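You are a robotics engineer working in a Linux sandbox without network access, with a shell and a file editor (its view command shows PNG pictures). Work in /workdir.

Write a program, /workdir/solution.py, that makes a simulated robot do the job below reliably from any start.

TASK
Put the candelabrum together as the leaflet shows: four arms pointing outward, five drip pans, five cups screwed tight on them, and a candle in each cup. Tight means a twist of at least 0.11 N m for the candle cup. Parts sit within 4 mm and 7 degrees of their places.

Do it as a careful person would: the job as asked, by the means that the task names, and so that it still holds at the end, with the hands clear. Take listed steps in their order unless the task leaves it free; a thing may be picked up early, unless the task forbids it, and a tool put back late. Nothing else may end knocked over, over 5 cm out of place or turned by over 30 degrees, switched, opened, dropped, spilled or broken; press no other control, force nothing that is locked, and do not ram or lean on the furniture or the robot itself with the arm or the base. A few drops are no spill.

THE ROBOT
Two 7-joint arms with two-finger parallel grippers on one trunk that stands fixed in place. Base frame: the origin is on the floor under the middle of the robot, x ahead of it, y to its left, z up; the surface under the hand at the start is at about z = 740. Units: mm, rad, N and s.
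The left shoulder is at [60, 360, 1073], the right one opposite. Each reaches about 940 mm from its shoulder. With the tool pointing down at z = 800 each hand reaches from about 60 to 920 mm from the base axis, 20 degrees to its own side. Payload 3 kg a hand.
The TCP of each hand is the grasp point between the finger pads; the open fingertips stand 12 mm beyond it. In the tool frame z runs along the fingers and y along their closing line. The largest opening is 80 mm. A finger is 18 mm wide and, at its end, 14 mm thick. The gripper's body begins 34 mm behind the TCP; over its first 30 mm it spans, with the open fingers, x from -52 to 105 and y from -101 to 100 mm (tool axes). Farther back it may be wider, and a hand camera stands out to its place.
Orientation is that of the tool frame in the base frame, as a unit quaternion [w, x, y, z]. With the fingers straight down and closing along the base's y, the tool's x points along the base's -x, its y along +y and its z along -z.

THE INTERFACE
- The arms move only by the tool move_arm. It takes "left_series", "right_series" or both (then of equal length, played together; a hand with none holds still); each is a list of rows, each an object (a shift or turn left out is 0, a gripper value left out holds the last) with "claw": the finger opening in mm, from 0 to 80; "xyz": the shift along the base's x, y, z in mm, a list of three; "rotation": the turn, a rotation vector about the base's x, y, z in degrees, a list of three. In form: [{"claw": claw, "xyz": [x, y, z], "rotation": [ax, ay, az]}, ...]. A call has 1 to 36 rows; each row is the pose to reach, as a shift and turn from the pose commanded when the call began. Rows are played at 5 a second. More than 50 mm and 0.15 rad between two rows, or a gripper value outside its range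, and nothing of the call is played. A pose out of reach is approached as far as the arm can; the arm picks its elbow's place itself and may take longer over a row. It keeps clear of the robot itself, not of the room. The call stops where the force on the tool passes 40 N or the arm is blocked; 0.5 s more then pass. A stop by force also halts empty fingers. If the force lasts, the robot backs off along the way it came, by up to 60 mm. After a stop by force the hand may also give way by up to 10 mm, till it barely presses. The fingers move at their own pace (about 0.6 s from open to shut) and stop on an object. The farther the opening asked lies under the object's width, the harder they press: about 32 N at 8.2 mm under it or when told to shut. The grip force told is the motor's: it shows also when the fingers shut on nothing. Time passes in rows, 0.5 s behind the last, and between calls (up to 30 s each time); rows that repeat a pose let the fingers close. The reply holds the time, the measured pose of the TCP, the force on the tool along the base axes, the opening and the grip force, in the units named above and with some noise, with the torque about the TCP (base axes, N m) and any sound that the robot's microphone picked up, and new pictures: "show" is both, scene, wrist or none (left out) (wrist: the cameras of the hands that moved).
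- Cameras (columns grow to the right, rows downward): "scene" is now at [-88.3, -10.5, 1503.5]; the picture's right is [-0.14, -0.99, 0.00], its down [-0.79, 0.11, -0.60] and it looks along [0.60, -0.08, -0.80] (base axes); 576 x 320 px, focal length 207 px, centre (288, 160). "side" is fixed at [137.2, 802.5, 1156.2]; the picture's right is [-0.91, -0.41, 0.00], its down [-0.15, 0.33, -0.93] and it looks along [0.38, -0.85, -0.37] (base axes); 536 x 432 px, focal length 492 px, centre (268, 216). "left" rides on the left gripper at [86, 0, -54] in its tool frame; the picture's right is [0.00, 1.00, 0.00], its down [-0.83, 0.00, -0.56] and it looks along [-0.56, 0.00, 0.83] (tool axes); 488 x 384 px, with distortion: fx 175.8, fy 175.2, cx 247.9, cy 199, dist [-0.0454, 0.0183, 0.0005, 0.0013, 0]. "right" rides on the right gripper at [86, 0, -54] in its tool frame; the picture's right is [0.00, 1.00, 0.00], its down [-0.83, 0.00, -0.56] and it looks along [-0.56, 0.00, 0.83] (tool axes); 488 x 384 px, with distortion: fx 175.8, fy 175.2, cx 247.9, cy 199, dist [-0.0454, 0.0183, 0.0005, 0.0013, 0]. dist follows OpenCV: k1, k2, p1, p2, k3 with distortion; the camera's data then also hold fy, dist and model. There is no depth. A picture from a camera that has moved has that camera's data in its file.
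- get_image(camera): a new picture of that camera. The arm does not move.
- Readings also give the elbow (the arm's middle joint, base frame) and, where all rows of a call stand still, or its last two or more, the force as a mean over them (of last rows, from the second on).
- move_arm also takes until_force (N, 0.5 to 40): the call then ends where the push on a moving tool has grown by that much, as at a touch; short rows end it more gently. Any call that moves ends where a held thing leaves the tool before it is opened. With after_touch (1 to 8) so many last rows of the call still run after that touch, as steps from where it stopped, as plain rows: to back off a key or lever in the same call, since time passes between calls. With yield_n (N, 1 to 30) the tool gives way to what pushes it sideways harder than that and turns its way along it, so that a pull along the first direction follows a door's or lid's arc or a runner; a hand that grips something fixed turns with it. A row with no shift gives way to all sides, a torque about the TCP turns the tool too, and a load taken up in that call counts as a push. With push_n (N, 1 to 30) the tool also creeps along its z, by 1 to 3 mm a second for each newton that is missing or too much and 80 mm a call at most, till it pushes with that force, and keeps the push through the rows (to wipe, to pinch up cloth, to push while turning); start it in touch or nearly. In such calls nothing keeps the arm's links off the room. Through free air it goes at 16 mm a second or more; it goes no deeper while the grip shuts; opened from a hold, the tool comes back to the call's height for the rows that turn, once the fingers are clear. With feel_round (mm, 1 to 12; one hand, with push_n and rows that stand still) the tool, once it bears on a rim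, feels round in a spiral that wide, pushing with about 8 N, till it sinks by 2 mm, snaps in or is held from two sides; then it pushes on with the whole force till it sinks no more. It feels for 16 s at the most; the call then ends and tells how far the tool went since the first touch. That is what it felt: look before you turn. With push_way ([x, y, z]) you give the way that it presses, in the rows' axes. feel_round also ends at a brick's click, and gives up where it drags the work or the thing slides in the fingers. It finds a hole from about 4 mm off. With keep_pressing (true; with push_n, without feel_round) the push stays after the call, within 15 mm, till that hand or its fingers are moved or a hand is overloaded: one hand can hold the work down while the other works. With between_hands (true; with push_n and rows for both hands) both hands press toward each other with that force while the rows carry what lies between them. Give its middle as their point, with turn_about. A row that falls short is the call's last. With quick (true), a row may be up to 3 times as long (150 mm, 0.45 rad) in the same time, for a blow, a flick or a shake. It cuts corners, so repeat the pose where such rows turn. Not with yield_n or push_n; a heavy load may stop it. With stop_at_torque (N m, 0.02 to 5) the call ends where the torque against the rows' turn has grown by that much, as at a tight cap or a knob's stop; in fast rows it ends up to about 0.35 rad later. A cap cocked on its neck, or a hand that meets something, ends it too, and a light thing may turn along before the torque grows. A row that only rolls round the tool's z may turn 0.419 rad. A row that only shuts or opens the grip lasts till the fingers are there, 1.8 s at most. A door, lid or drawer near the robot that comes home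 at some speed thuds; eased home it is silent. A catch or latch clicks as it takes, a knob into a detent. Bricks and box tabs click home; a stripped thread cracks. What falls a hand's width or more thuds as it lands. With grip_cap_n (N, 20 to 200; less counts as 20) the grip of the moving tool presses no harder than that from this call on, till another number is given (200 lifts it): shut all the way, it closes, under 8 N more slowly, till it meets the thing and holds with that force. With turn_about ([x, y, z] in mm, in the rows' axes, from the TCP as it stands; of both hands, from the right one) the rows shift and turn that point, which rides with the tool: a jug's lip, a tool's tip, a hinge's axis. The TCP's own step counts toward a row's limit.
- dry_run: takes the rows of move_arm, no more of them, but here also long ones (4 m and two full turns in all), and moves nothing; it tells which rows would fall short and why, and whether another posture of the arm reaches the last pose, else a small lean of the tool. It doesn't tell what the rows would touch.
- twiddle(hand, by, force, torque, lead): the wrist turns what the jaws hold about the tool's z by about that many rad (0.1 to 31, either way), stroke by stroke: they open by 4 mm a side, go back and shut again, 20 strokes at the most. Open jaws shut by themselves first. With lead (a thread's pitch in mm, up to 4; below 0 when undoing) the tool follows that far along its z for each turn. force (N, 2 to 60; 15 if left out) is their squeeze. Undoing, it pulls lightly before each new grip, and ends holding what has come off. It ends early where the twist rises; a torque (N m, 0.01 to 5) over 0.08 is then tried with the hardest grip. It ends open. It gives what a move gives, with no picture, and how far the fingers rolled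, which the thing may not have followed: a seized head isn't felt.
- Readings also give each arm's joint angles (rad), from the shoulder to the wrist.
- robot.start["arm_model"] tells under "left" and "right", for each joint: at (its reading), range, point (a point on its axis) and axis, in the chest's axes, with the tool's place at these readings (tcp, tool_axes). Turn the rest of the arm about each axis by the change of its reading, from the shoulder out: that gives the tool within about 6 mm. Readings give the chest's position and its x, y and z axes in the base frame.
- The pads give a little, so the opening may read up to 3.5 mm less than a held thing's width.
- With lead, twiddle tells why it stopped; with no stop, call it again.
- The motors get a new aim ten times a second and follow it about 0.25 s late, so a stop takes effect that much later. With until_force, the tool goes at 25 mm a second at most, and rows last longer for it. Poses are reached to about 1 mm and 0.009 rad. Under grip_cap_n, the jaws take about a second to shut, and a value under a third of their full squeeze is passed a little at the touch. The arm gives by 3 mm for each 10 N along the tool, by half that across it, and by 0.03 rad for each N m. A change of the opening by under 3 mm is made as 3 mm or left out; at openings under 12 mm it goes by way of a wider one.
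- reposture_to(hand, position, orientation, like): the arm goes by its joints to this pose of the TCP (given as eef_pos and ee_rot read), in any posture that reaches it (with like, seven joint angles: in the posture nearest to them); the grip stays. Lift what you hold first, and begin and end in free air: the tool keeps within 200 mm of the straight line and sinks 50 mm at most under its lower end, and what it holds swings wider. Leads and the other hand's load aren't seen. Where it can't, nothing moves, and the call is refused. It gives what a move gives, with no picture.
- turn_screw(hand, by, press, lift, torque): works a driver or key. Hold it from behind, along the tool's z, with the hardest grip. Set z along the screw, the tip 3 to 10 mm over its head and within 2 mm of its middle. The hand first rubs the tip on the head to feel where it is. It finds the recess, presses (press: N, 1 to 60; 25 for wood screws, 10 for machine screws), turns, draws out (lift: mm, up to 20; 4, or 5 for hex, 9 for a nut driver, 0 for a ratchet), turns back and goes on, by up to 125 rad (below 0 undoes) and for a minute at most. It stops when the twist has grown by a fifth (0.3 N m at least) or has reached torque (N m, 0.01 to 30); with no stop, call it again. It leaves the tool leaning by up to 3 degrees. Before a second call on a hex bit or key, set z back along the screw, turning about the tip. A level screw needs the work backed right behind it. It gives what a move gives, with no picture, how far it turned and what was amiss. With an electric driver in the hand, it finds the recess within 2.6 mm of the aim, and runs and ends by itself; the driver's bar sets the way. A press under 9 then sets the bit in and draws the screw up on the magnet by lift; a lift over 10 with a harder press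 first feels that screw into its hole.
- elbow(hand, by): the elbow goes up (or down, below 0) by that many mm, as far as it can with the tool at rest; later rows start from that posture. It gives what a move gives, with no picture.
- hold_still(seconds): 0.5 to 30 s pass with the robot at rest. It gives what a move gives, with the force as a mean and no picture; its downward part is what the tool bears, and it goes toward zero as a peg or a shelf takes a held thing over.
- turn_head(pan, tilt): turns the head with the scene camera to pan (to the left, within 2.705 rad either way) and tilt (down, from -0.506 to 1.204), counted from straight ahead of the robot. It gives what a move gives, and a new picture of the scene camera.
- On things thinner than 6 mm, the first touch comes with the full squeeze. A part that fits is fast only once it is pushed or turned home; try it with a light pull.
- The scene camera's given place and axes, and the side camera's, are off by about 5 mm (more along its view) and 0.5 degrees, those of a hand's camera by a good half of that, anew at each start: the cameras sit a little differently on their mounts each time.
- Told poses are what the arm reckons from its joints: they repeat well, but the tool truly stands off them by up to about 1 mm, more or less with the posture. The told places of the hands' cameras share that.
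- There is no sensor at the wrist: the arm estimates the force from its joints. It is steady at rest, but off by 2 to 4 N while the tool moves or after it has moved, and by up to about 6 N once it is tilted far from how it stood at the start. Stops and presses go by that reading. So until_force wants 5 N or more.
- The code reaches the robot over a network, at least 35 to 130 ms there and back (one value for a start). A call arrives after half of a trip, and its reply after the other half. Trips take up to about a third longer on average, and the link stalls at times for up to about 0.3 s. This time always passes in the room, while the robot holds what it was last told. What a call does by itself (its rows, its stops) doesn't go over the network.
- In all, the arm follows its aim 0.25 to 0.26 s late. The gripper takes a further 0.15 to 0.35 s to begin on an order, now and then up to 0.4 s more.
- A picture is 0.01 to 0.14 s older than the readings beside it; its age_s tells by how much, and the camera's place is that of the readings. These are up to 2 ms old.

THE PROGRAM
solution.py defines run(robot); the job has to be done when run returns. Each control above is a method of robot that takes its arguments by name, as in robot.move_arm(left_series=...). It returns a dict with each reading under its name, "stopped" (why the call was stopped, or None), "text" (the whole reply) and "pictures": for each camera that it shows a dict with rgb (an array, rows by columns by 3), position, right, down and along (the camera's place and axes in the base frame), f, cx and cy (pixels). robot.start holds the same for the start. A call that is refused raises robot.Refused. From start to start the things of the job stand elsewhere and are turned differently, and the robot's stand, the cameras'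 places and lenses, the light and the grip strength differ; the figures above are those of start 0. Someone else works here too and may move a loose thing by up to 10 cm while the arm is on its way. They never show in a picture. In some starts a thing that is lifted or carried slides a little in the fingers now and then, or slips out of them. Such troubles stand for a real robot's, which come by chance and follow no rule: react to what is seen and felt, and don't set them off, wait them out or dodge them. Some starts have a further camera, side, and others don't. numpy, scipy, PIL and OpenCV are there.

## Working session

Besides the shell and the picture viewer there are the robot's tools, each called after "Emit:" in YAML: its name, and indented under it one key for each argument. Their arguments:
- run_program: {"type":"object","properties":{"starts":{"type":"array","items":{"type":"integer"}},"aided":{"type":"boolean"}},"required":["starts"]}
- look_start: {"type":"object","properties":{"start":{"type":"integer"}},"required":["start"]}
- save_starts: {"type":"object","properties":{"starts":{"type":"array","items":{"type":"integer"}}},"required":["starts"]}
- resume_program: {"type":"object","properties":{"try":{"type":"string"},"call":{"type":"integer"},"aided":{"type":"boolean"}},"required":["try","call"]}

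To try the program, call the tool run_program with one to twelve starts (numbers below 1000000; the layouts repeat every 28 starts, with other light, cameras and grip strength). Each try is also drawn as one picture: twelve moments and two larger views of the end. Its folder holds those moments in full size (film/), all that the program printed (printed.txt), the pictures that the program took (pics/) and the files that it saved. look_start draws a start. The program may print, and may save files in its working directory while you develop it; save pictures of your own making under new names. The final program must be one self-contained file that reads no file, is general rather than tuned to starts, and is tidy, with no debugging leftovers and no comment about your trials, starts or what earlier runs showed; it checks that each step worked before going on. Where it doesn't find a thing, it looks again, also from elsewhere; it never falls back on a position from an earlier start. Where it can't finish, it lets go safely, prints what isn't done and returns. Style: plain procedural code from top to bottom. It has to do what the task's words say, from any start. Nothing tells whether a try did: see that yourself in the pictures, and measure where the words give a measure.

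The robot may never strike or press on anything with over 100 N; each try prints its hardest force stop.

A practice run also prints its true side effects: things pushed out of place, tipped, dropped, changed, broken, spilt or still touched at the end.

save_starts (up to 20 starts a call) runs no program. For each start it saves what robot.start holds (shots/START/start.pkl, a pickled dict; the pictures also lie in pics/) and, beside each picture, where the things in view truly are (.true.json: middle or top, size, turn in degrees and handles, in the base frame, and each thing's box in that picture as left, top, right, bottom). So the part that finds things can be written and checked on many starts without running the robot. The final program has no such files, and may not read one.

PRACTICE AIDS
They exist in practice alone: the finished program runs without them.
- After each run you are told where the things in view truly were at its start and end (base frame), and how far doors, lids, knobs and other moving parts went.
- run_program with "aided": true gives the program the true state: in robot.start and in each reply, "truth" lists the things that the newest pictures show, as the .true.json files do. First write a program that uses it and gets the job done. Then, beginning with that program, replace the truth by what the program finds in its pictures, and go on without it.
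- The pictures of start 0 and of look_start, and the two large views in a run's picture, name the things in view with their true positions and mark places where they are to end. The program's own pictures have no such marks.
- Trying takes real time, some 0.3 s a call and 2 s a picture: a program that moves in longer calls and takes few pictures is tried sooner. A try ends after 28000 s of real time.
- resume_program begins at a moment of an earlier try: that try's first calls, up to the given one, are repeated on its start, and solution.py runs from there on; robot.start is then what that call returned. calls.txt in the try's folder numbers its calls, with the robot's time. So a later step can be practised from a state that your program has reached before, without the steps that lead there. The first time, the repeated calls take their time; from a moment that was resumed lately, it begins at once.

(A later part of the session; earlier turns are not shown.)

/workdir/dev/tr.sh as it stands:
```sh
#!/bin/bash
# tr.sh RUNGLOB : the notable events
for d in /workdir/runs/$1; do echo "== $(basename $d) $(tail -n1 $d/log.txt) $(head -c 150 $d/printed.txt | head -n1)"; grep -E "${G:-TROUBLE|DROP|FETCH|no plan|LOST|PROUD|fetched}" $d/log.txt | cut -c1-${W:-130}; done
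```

Emit:
run_program:
  starts: [20,22,23,25,26,10,1,3,5,7]
  aided: true

```text
start 20: the program ran to its end; ended at 3372 s after 946 calls; force stops 0; side effects: none; picture: runs/020_start20/film.png
truly, at the start (base frame, mm): candelabrum arm middle [409.0, -242.0, 761.0], turned 88.0 degrees; candelabrum arm middle [649.0, -32.0, 761.0], turned -157.0 degrees; candelabrum arm middle [454.0, -121.0, 761.0], turned 158.0 degrees; candelabrum arm middle [744.0, -107.0, 761.0], turned -91.0 degrees; drip pan middle [491.0, 310.0, 746.0], turned -87.0 degrees; short candle middle [467.0, -475.0, 790.0], turned -79.0 degrees; drip pan middle [485.0, 238.0, 746.0], turned 166.0 degrees; short candle middle [519.0, -465.0, 790.0], turned -79.0 degrees; drip pan middle [593.0, 211.0, 746.0], turned -24.0 degrees; short candle middle [571.0, -455.0, 790.0], turned -79.0 degrees; drip pan middle [794.0, 231.0, 746.0], turned 177.0 degrees; short candle middle [623.0, -445.0, 790.0], turned -79.0 degrees; drip pan middle [683.0, 64.0, 746.0], turned -60.0 degrees; short candle middle [675.0, -435.0, 790.0], turned -79.0 degrees; candle cup middle [753.0, -234.0, 756.0], turned -164.0 degrees; candle cup middle [463.0, -614.0, 756.0], turned -80.0 degrees
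truly, at the end (base frame, mm): candelabrum arm middle [643.0, -103.0, 824.0], turned 45.0 degrees; candelabrum arm middle [642.0, -198.0, 824.0], turned -45.0 degrees; candelabrum arm middle [548.0, -103.0, 824.0], turned 135.0 degrees; candelabrum arm middle [547.0, -198.0, 824.0], turned -135.0 degrees; drip pan middle [672.0, -227.0, 840.0], turned 100.0 degrees; short candle middle [595.0, -151.0, 924.0], turned -27.0 degrees; drip pan middle [518.0, -73.0, 840.0], turned 140.0 degrees; short candle middle [517.0, -72.0, 896.0], turned -4.0 degrees; drip pan middle [595.0, -151.0, 868.0], turned -119.0 degrees; short candle middle [674.0, -229.0, 896.0], turned -44.0 degrees; drip pan middle [673.0, -73.0, 840.0], turned 159.0 degrees; short candle middle [516.0, -229.0, 896.0], turned -54.0 degrees; drip pan middle [518.0, -227.0, 840.0], turned 92.0 degrees; short candle middle [674.0, -72.0, 896.0], turned -32.0 degrees; candle cup middle [595.0, -150.0, 880.0], turned -119.0 degrees; candle cup middle [673.0, -228.0, 853.0], turned -2.0 degrees
The candelabrum is put together.

start 22: the program ran to its end; ended at 2632 s after 773 calls; force stops 0; side effects: none; picture: runs/020_start22/film.png
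truly, at the start (base frame, mm): candelabrum arm middle [349.0, 75.0, 761.0], turned 102.0 degrees; candelabrum arm middle [436.0, 312.0, 761.0], turned 10.0 degrees; candelabrum arm middle [427.0, -119.0, 761.0], turned -97.0 degrees; candelabrum arm middle [479.0, -324.0, 761.0], turned -135.0 degrees; drip pan middle [693.0, 22.0, 746.0], turned -87.0 degrees; short candle middle [442.0, -472.0, 790.0], turned -87.0 degrees; drip pan middle [725.0, 179.0, 746.0], turned -63.0 degrees; short candle middle [495.0, -469.0, 790.0], turned -87.0 degrees; drip pan middle [698.0, -116.0, 746.0], turned 30.0 degrees; short candle middle [548.0, -467.0, 790.0], turned -87.0 degrees; drip pan middle [670.0, 287.0, 746.0], turned 27.0 degrees; short candle middle [600.0, -464.0, 790.0], turned -87.0 degrees; drip pan middle [640.0, 171.0, 746.0], turned -102.0 degrees; short candle middle [653.0, -462.0, 790.0], turned -87.0 degrees; candle cup middle [372.0, -319.0, 756.0], turned -127.0 degrees; candle cup middle [569.0, -651.0, 756.0], turned -52.0 degrees
truly, at the end (base frame, mm): candelabrum arm middle [592.0, -103.0, 824.0], turned 45.0 degrees; candelabrum arm middle [497.0, -103.0, 824.0], turned 135.0 degrees; candelabrum arm middle [592.0, -198.0, 824.0], turned -45.0 degrees; candelabrum arm middle [497.0, -198.0, 824.0], turned -135.0 degrees; drip pan middle [622.0, -228.0, 840.0], turned 67.0 degrees; short candle middle [545.0, -150.0, 924.0], turned -43.0 degrees; drip pan middle [623.0, -73.0, 840.0], turned -78.0 degrees; short candle middle [624.0, -228.0, 896.0], turned -51.0 degrees; drip pan middle [468.0, -227.0, 840.0], turned 55.0 degrees; short candle middle [466.0, -72.0, 896.0], turned 7.0 degrees; drip pan middle [468.0, -72.0, 840.0],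 turned 41.0 degrees; short candle middle [466.0, -229.0, 896.0], turned -42.0 degrees; drip pan middle [545.0, -150.0, 868.0], turned 103.0 degrees; short candle middle [623.0, -71.0, 896.0], turned -40.0 degrees; candle cup middle [545.0, -150.0, 880.0], turned -83.0 degrees; candle cup middle [623.0, -73.0, 853.0], turned 6.0 degrees
The candelabrum is put together.

start 23: the program ran to its end; ended at 1954 s after 577 calls; force stops 0; side effects: none; picture: runs/020_start23/film.png
truly, at the start (base frame, mm): candelabrum arm middle [761.0, 111.0, 761.0], turned 143.0 degrees; candelabrum arm middle [430.0, 41.0, 761.0], turned -87.0 degrees; candelabrum arm middle [602.0, 11.0, 769.0], turned 90.0 degrees; candelabrum arm middle [782.0, -189.0, 761.0], turned 13.0 degrees; drip pan middle [538.0, 183.0, 746.0], turned 61.0 degrees; short candle middle [529.0, -664.0, 790.0], turned -68.0 degrees; drip pan middle [772.0, 247.0, 746.0], turned -96.0 degrees; short candle middle [578.0, -644.0, 790.0], turned -68.0 degrees; drip pan middle [833.0, -27.0, 746.0], turned -29.0 degrees; short candle middle [628.0, -624.0, 790.0], turned -68.0 degrees; drip pan middle [617.0, 273.0, 746.0], turned 164.0 degrees; short candle middle [677.0, -604.0, 790.0], turned -68.0 degrees; drip pan middle [727.0, -50.0, 746.0], turned 60.0 degrees; short candle middle [726.0, -584.0, 790.0], turned -68.0 degrees; candle cup middle [464.0, -161.0, 756.0], turned -164.0 degrees; candle cup middle [445.0, -102.0, 756.0], turned 174.0 degrees
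truly, at the end (base frame, mm): candelabrum arm middle [598.0, -152.0, 824.0], turned 135.0 degrees; candelabrum arm middle [692.0, -248.0, 824.0], turned -45.0 degrees; candelabrum arm middle [693.0, -153.0, 824.0], turned 45.0 degrees; candelabrum arm middle [597.0, -248.0, 824.0], turned -135.0 degrees; drip pan middle [722.0, -123.0, 840.0], turned -33.0 degrees; short candle middle [645.0, -201.0, 924.0], turned -47.0 degrees; drip pan middle [646.0, -200.0, 868.0], turned 172.0 degrees; short candle middle [567.0, -121.0, 896.0], turned -12.0 degrees; drip pan middle [568.0, -277.0, 840.0], turned -5.0 degrees; short candle middle [723.0, -279.0, 896.0], turned -13.0 degrees; drip pan middle [567.0, -123.0, 840.0], turned 40.0 degrees; short candle middle [724.0, -122.0, 896.0], turned -4.0 degrees; drip pan middle [722.0, -278.0, 840.0], turned -64.0 degrees; short candle middle [567.0, -279.0, 896.0], turned -63.0 degrees; candle cup middle [645.0, -200.0, 880.0], turned -144.0 degrees; candle cup middle [567.0, -278.0, 853.0], turned 76.0 degrees
The candelabrum is put together.

start 25: the program ran to its end; ended at 3345 s after 1042 calls; force stops 0; side effects: none; picture: runs/020_start25/film.png
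truly, at the start (base frame, mm): candelabrum arm middle [505.0, -201.0, 761.0], turned -120.0 degrees; candelabrum arm middle [786.0, 69.0, 761.0], turned -33.0 degrees; candelabrum arm middle [787.0, -47.0, 761.0], turned -76.0 degrees; candelabrum arm middle [497.0, -72.0, 761.0], turned -108.0 degrees; drip pan middle [558.0, 293.0, 746.0], turned -94.0 degrees; short candle middle [600.0, -518.0, 790.0], turned -78.0 degrees; drip pan middle [537.0, 195.0, 746.0], turned -88.0 degrees; short candle middle [652.0, -507.0, 790.0], turned -78.0 degrees; drip pan middle [438.0, 69.0, 746.0], turned 167.0 degrees; short candle middle [704.0, -497.0, 790.0], turned -78.0 degrees; drip pan middle [793.0, 170.0, 746.0], turned 49.0 degrees; short candle middle [756.0, -486.0, 790.0], turned -78.0 degrees; drip pan middle [683.0, 335.0, 746.0], turned -49.0 degrees; short candle middle [808.0, -475.0, 790.0], turned -78.0 degrees; candle cup middle [802.0, -265.0, 756.0], turned 174.0 degrees; candle cup middle [595.0, -404.0, 756.0], turned -100.0 degrees
truly, at the end (base frame, mm): candelabrum arm middle [693.0, -103.0, 824.0], turned 45.0 degrees; candelabrum arm middle [597.0, -103.0, 824.0], turned 135.0 degrees; candelabrum arm middle [597.0, -198.0, 824.0], turned -135.0 degrees; candelabrum arm middle [692.0, -198.0, 824.0], turned -45.0 degrees; drip pan middle [645.0, -151.0, 868.0], turned 125.0 degrees; short candle middle [645.0, -150.0, 924.0], turned -48.0 degrees; drip pan middle [722.0, -228.0, 840.0], turned 109.0 degrees; short candle middle [567.0, -71.0, 896.0], turned -4.0 degrees; drip pan middle [722.0, -73.0, 840.0], turned 112.0 degrees; short candle middle [723.0, -229.0, 896.0], turned -43.0 degrees; drip pan middle [567.0, -228.0, 840.0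], turned 13.0 degrees; short candle middle [567.0, -229.0, 896.0], turned -53.0 degrees; drip pan middle [568.0, -73.0, 840.0], turned -6.0 degrees; short candle middle [723.0, -72.0, 896.0], turned 8.0 degrees; candle cup middle [645.0, -150.0, 880.0], turned -91.0 degrees; candle cup middle [723.0, -72.0, 853.0], turned 25.0 degrees
The candelabrum is put together.

start 26: the program ran to its end; ended at 1964 s after 589 calls; force stops 0; side effects: none; picture: runs/020_start26/film.png
truly, at the start (base frame, mm): candelabrum arm middle [385.0, -109.0, 761.0], turned 167.0 degrees; candelabrum arm middle [397.0, -181.0, 761.0], turned 10.0 degrees; candelabrum arm middle [485.0, 266.0, 761.0], turned 144.0 degrees; candelabrum arm middle [509.0, -350.0, 761.0], turned -159.0 degrees; drip pan middle [399.0, 164.0, 746.0], turned 111.0 degrees; short candle middle [411.0, -587.0, 790.0], turned -81.0 degrees; drip pan middle [666.0, -73.0, 746.0], turned 163.0 degrees; short candle middle [464.0, -579.0, 790.0], turned -81.0 degrees; drip pan middle [734.0, 193.0, 746.0], turned -7.0 degrees; short candle middle [516.0, -570.0, 790.0], turned -81.0 degrees; drip pan middle [679.0, 43.0, 746.0], turned -2.0 degrees; short candle middle [568.0, -561.0, 790.0], turned -81.0 degrees; drip pan middle [743.0, -185.0, 746.0], turned 70.0 degrees; short candle middle [620.0, -553.0, 790.0], turned -81.0 degrees; candle cup middle [389.0, -483.0, 756.0], turned -70.0 degrees; candle cup middle [801.0, -423.0, 756.0], turned 111.0 degrees
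truly, at the end (base frame, mm): candelabrum arm middle [592.0, -248.0, 824.0], turned -45.0 degrees; candelabrum arm middle [593.0, -153.0, 824.0], turned 45.0 degrees; candelabrum arm middle [498.0, -152.0, 824.0], turned 135.0 degrees; candelabrum arm middle [497.0, -248.0, 824.0], turned -135.0 degrees; drip pan middle [623.0, -122.0, 840.0], turned 11.0 degrees; short candle middle [545.0, -200.0, 924.0], turned -36.0 degrees; drip pan middle [622.0, -277.0, 840.0], turned 58.0 degrees; short candle middle [467.0, -121.0, 896.0], turned -4.0 degrees; drip pan middle [468.0, -122.0, 840.0], turned -108.0 degrees; short candle middle [623.0, -279.0, 896.0], turned -66.0 degrees; drip pan middle [545.0, -201.0, 868.0], turned -98.0 degrees; short candle middle [624.0, -122.0, 896.0], turned -36.0 degrees; drip pan middle [467.0, -278.0, 840.0], turned -34.0 degrees; short candle middle [466.0, -278.0, 896.0], turned -56.0 degrees; candle cup middle [545.0, -200.0, 880.0], turned 30.0 degrees; candle cup middle [623.0, -123.0, 853.0], turned 124.0 degrees
The candelabrum is put together.

start 10: the program ran to its end; ended at 3429 s after 933 calls; force stops 0; side effects: none; picture: runs/020_start10/film.png
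truly, at the start (base frame, mm): candelabrum arm middle [463.0, -41.0, 761.0], turned 166.0 degrees; candelabrum arm middle [449.0, 101.0, 766.0], turned -8.0 degrees; candelabrum arm middle [531.0, -297.0, 761.0], turned 39.0 degrees; candelabrum arm middle [708.0, 15.0, 761.0], turned 80.0 degrees; drip pan middle [426.0, 283.0, 746.0], turned -60.0 degrees; short candle middle [432.0, -508.0, 790.0], turned -76.0 degrees; drip pan middle [542.0, 375.0, 746.0], turned -9.0 degrees; short candle middle [483.0, -495.0, 790.0], turned -76.0 degrees; drip pan middle [725.0, 134.0, 746.0], turned -11.0 degrees; short candle middle [535.0, -482.0, 790.0], turned -76.0 degrees; drip pan middle [634.0, 276.0, 746.0], turned 151.0 degrees; short candle middle [586.0, -470.0, 790.0], turned -76.0 degrees; drip pan middle [536.0, 269.0, 746.0], turned 42.0 degrees; short candle middle [638.0, -457.0, 790.0], turned -76.0 degrees; candle cup middle [410.0, 22.0, 756.0], turned 128.0 degrees; candle cup middle [765.0, -471.0, 756.0], turned -136.0 degrees
truly, at the end (base frame, mm): candelabrum arm middle [642.0, -148.0, 824.0], turned -45.0 degrees; candelabrum arm middle [547.0, -148.0, 824.0], turned -135.0 degrees; candelabrum arm middle [642.0, -53.0, 824.0], turned 45.0 degrees; candelabrum arm middle [547.0, -53.0, 824.0], turned 135.0 degrees; drip pan middle [672.0, -23.0, 840.0], turned -135.0 degrees; short candle middle [594.0, -100.0, 924.0], turned -31.0 degrees; drip pan middle [518.0, -22.0, 840.0], turned 120.0 degrees; short candle middle [673.0, -179.0, 896.0], turned -41.0 degrees; drip pan middle [517.0, -177.0, 840.0], turned -107.0 degrees; short candle middle [673.0, -22.0, 896.0], turned -26.0 degrees; drip pan middle [595.0, -100.0, 868.0], turned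 17.0 degrees; short candle middle [516.0, -21.0, 896.0], turned -2.0 degrees; drip pan middle [672.0, -178.0, 840.0], turned 118.0 degrees; short candle middle [516.0, -178.0, 896.0], turned -54.0 degrees; candle cup middle [595.0, -100.0, 880.0], turned 168.0 degrees; candle cup middle [673.0, -23.0, 853.0], turned -153.0 degrees
The candelabrum is put together.

start 1: the program ran to its end; ended at 2693 s after 584 calls; force stops 0; side effects: drip pan on the floor; picture: runs/020_start1/film.png
truly, at the start (base frame, mm): candelabrum arm middle [420.0, -278.0, 761.0], turned -44.0 degrees; candelabrum arm middle [570.0, -315.0, 761.0], turned 18.0 degrees; candelabrum arm middle [436.0, 140.0, 761.0], turned 21.0 degrees; candelabrum arm middle [764.0, -107.0, 761.0], turned 141.0 degrees; drip pan middle [471.0, -98.0, 746.0], turned 170.0 degrees; short candle middle [479.0, -502.0, 790.0], turned -86.0 degrees; drip pan middle [510.0, 260.0, 746.0], turned 61.0 degrees; short candle middle [531.0, -498.0, 790.0], turned -86.0 degrees; drip pan middle [698.0, 192.0, 746.0], turned -106.0 degrees; short candle middle [584.0, -495.0, 790.0], turned -86.0 degrees; drip pan middle [791.0, 92.0, 746.0], turned 88.0 degrees; short candle middle [637.0, -491.0, 790.0], turned -86.0 degrees; drip pan middle [690.0, 302.0, 746.0], turned -136.0 degrees; short candle middle [690.0, -487.0, 790.0], turned -86.0 degrees; candle cup middle [607.0, -630.0, 756.0], turned 55.0 degrees; candle cup middle [488.0, -165.0, 756.0], turned 34.0 degrees
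truly, at the end (base frame, mm): candelabrum arm middle [642.0, -103.0, 824.0], turned 45.0 degrees; candelabrum arm middle [547.0, -103.0, 824.0], turned 135.0 degrees; candelabrum arm middle [547.0, -198.0, 824.0], turned -135.0 degrees; candelabrum arm middle [643.0, -198.0, 824.0], turned -45.0 degrees; drip pan middle [672.0, -227.0, 840.0], turned 15.0 degrees; short candle middle [479.0, -502.0, 790.0], turned -86.0 degrees; drip pan middle [672.0, -73.0, 840.0], turned -35.0 degrees; short candle middle [531.0, -498.0, 790.0], turned -86.0 degrees; drip pan middle [910.0, -691.0, 24.0], turned 130.0 degrees; short candle middle [584.0, -495.0, 790.0], turned -86.0 degrees; drip pan middle [595.0, -149.0, 868.0], turned 53.0 degrees; short candle middle [637.0, -491.0, 790.0], turned -86.0 degrees; drip pan middle [518.0, -73.0, 840.0], turned -121.0 degrees; short candle middle [690.0, -487.0, 790.0], turned -86.0 degrees; candle cup middle [607.0, -630.0, 756.0], turned 55.0 degrees; candle cup middle [435.0, -185.0, 756.0], turned -56.0 degrees
Not done: 1 pan(s) not in place, 5 cup(s) not in place, 5 candle(s) not in place, 0 mounted cup(s) not tight; no hand gets at any pan.

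start 3: the program ran to its end; ended at 3205 s after 931 calls; force stops 0; side effects: none; picture: runs/020_start3/film.png
truly, at the start (base frame, mm): candelabrum arm middle [544.0, 322.0, 761.0], turned 139.0 degrees; candelabrum arm middle [430.0, -283.0, 761.0], turned -122.0 degrees; candelabrum arm middle [464.0, 262.0, 761.0], turned 90.0 degrees; candelabrum arm middle [355.0, -88.0, 761.0], turned 106.0 degrees; drip pan middle [608.0, 228.0, 746.0], turned -17.0 degrees; short candle middle [343.0, -475.0, 790.0], turned -86.0 degrees; drip pan middle [595.0, 89.0, 746.0], turned 9.0 degrees; short candle middle [396.0, -471.0, 790.0], turned -86.0 degrees; drip pan middle [445.0, 9.0, 746.0], turned 154.0 degrees; short candle middle [449.0, -468.0, 790.0], turned -86.0 degrees; drip pan middle [635.0, 18.0, 746.0], turned -87.0 degrees; short candle middle [502.0, -464.0, 790.0], turned -86.0 degrees; drip pan middle [619.0, -209.0, 746.0], turned 8.0 degrees; short candle middle [555.0, -461.0, 790.0], turned -86.0 degrees; candle cup middle [579.0, -281.0, 756.0], turned 117.0 degrees; candle cup middle [664.0, -273.0, 756.0], turned -171.0 degrees
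truly, at the end (base frame, mm): candelabrum arm middle [448.0, -52.0, 824.0], turned 135.0 degrees; candelabrum arm middle [542.0, -148.0, 824.0], turned -45.0 degrees; candelabrum arm middle [543.0, -53.0, 824.0], turned 45.0 degrees; candelabrum arm middle [447.0, -147.0, 824.0], turned -135.0 degrees; drip pan middle [572.0, -23.0, 840.0], turned -92.0 degrees; short candle middle [495.0, -100.0, 924.0], turned -1.0 degrees; drip pan middle [496.0, -100.0, 868.0], turned -46.0 degrees; short candle middle [416.0, -178.0, 896.0], turned -2.0 degrees; drip pan middle [417.0, -177.0, 840.0], turned -133.0 degrees; short candle middle [574.0, -22.0, 896.0], turned -2.0 degrees; drip pan middle [572.0, -178.0, 840.0], turned -161.0 degrees; short candle middle [417.0, -22.0, 896.0], turned 9.0 degrees; drip pan middle [418.0, -22.0, 840.0], turned 102.0 degrees; short candle middle [574.0, -178.0, 896.0], turned -12.0 degrees; candle cup middle [495.0, -100.0, 880.0], turned 102.0 degrees; candle cup middle [573.0, -23.0, 853.0], turned -131.0 degrees
The candelabrum is put together.

start 5: the program ran to its end; ended at 1995 s after 589 calls; force stops 0; side effects: none; picture: runs/020_start5/film.png
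truly, at the start (base frame, mm): candelabrum arm middle [787.0, 83.0, 761.0], turned 71.0 degrees; candelabrum arm middle [731.0, 20.0, 761.0], turned -90.0 degrees; candelabrum arm middle [560.0, 323.0, 761.0], turned -172.0 degrees; candelabrum arm middle [442.0, -29.0, 761.0], turned -29.0 degrees; drip pan middle [568.0, 191.0, 746.0], turned -68.0 degrees; short candle middle [403.0, -551.0, 790.0], turned -87.0 degrees; drip pan middle [675.0, 22.0, 746.0], turned -6.0 degrees; short candle middle [456.0, -548.0, 790.0], turned -87.0 degrees; drip pan middle [477.0, -140.0, 746.0], turned 83.0 degrees; short candle middle [509.0, -545.0, 790.0], turned -87.0 degrees; drip pan middle [442.0, 289.0, 746.0], turned 139.0 degrees; short candle middle [562.0, -542.0, 790.0], turned -87.0 degrees; drip pan middle [693.0, 156.0, 746.0], turned -121.0 degrees; short candle middle [615.0, -539.0, 790.0], turned -87.0 degrees; candle cup middle [590.0, -405.0, 756.0], turned 30.0 degrees; candle cup middle [428.0, -434.0, 756.0], turned -56.0 degrees
truly, at the end (base frame, mm): candelabrum arm middle [643.0, -103.0, 824.0], turned 45.0 degrees; candelabrum arm middle [547.0, -198.0, 824.0], turned -135.0 degrees; candelabrum arm middle [548.0, -102.0, 824.0], turned 135.0 degrees; candelabrum arm middle [642.0, -198.0, 824.0], turned -45.0 degrees; drip pan middle [672.0, -73.0, 840.0], turned -122.0 degrees; short candle middle [595.0, -151.0, 924.0], turned -41.0 degrees; drip pan middle [518.0, -228.0, 840.0], turned 38.0 degrees; short candle middle [517.0, -228.0, 896.0], turned -41.0 degrees; drip pan middle [672.0, -228.0, 840.0], turned -80.0 degrees; short candle middle [673.0, -229.0, 896.0], turned -11.0 degrees; drip pan middle [518.0, -73.0, 840.0],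 turned 174.0 degrees; short candle middle [517.0, -72.0, 896.0], turned 7.0 degrees; drip pan middle [596.0, -150.0, 868.0], turned 84.0 degrees; short candle middle [674.0, -72.0, 896.0], turned -3.0 degrees; candle cup middle [595.0, -150.0, 880.0], turned 56.0 degrees; candle cup middle [518.0, -72.0, 853.0], turned -1.0 degrees
The candelabrum is put together.

start 7: the program ran to its end; ended at 3113 s after 910 calls; force stops 0; side effects: candle arm was dropped, not set down; candle arm was dropped, not set down; candle arm was dropped, not set down; candle cup was dropped, not set down; picture: runs/020_start7/film.png
truly, at the start (base frame, mm): candelabrum arm middle [445.0, 106.0, 761.0], turned -97.0 degrees; candelabrum arm middle [783.0, -184.0, 761.0], turned 0.0 degrees; candelabrum arm middle [551.0, -354.0, 761.0], turned 171.0 degrees; candelabrum arm middle [724.0, -18.0, 761.0], turned 119.0 degrees; drip pan middle [597.0, 132.0, 746.0], turned -89.0 degrees; short candle middle [618.0, -640.0, 790.0], turned -58.0 degrees; drip pan middle [570.0, 294.0, 746.0], turned 85.0 degrees; short candle middle [663.0, -612.0, 790.0], turned -58.0 degrees; drip pan middle [739.0, 116.0, 746.0], turned 8.0 degrees; short candle middle [707.0, -584.0, 790.0], turned -58.0 degrees; drip pan middle [818.0, -57.0, 746.0], turned 103.0 degrees; short candle middle [752.0, -556.0, 790.0], turned -58.0 degrees; drip pan middle [842.0, 174.0, 746.0], turned 8.0 degrees; short candle middle [797.0, -528.0, 790.0], turned -58.0 degrees; candle cup middle [459.0, -551.0, 756.0], turned -115.0 degrees; candle cup middle [724.0, -352.0, 756.0], turned -4.0 degrees
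truly, at the end (base frame, mm): candelabrum arm middle [598.0, -152.0, 824.0], turned 135.0 degrees; candelabrum arm middle [693.0, -153.0, 824.0], turned 45.0 degrees; candelabrum arm middle [597.0, -247.0, 824.0], turned -135.0 degrees; candelabrum arm middle [693.0, -248.0, 824.0], turned -45.0 degrees; drip pan middle [723.0, -123.0, 840.0], turned -144.0 degrees; short candle middle [645.0, -199.0, 924.0], turned -14.0 degrees; drip pan middle [567.0, -123.0, 840.0], turned 173.0 degrees; short candle middle [724.0, -122.0, 896.0], turned -14.0 degrees; drip pan middle [722.0, -277.0, 840.0], turned -177.0 degrees; short candle middle [567.0, -278.0, 896.0], turned -14.0 degrees; drip pan middle [568.0, -277.0, 840.0], turned -53.0 degrees; short candle middle [724.0, -279.0, 896.0], turned -25.0 degrees; drip pan middle [644.0, -200.0, 868.0], turned -47.0 degrees; short candle middle [566.0, -121.0, 896.0], turned -47.0 degrees; candle cup middle [645.0, -200.0, 880.0], turned -71.0 degrees; candle cup middle [723.0, -278.0, 853.0], turned 10.0 degrees
The candelabrum is put together.
```

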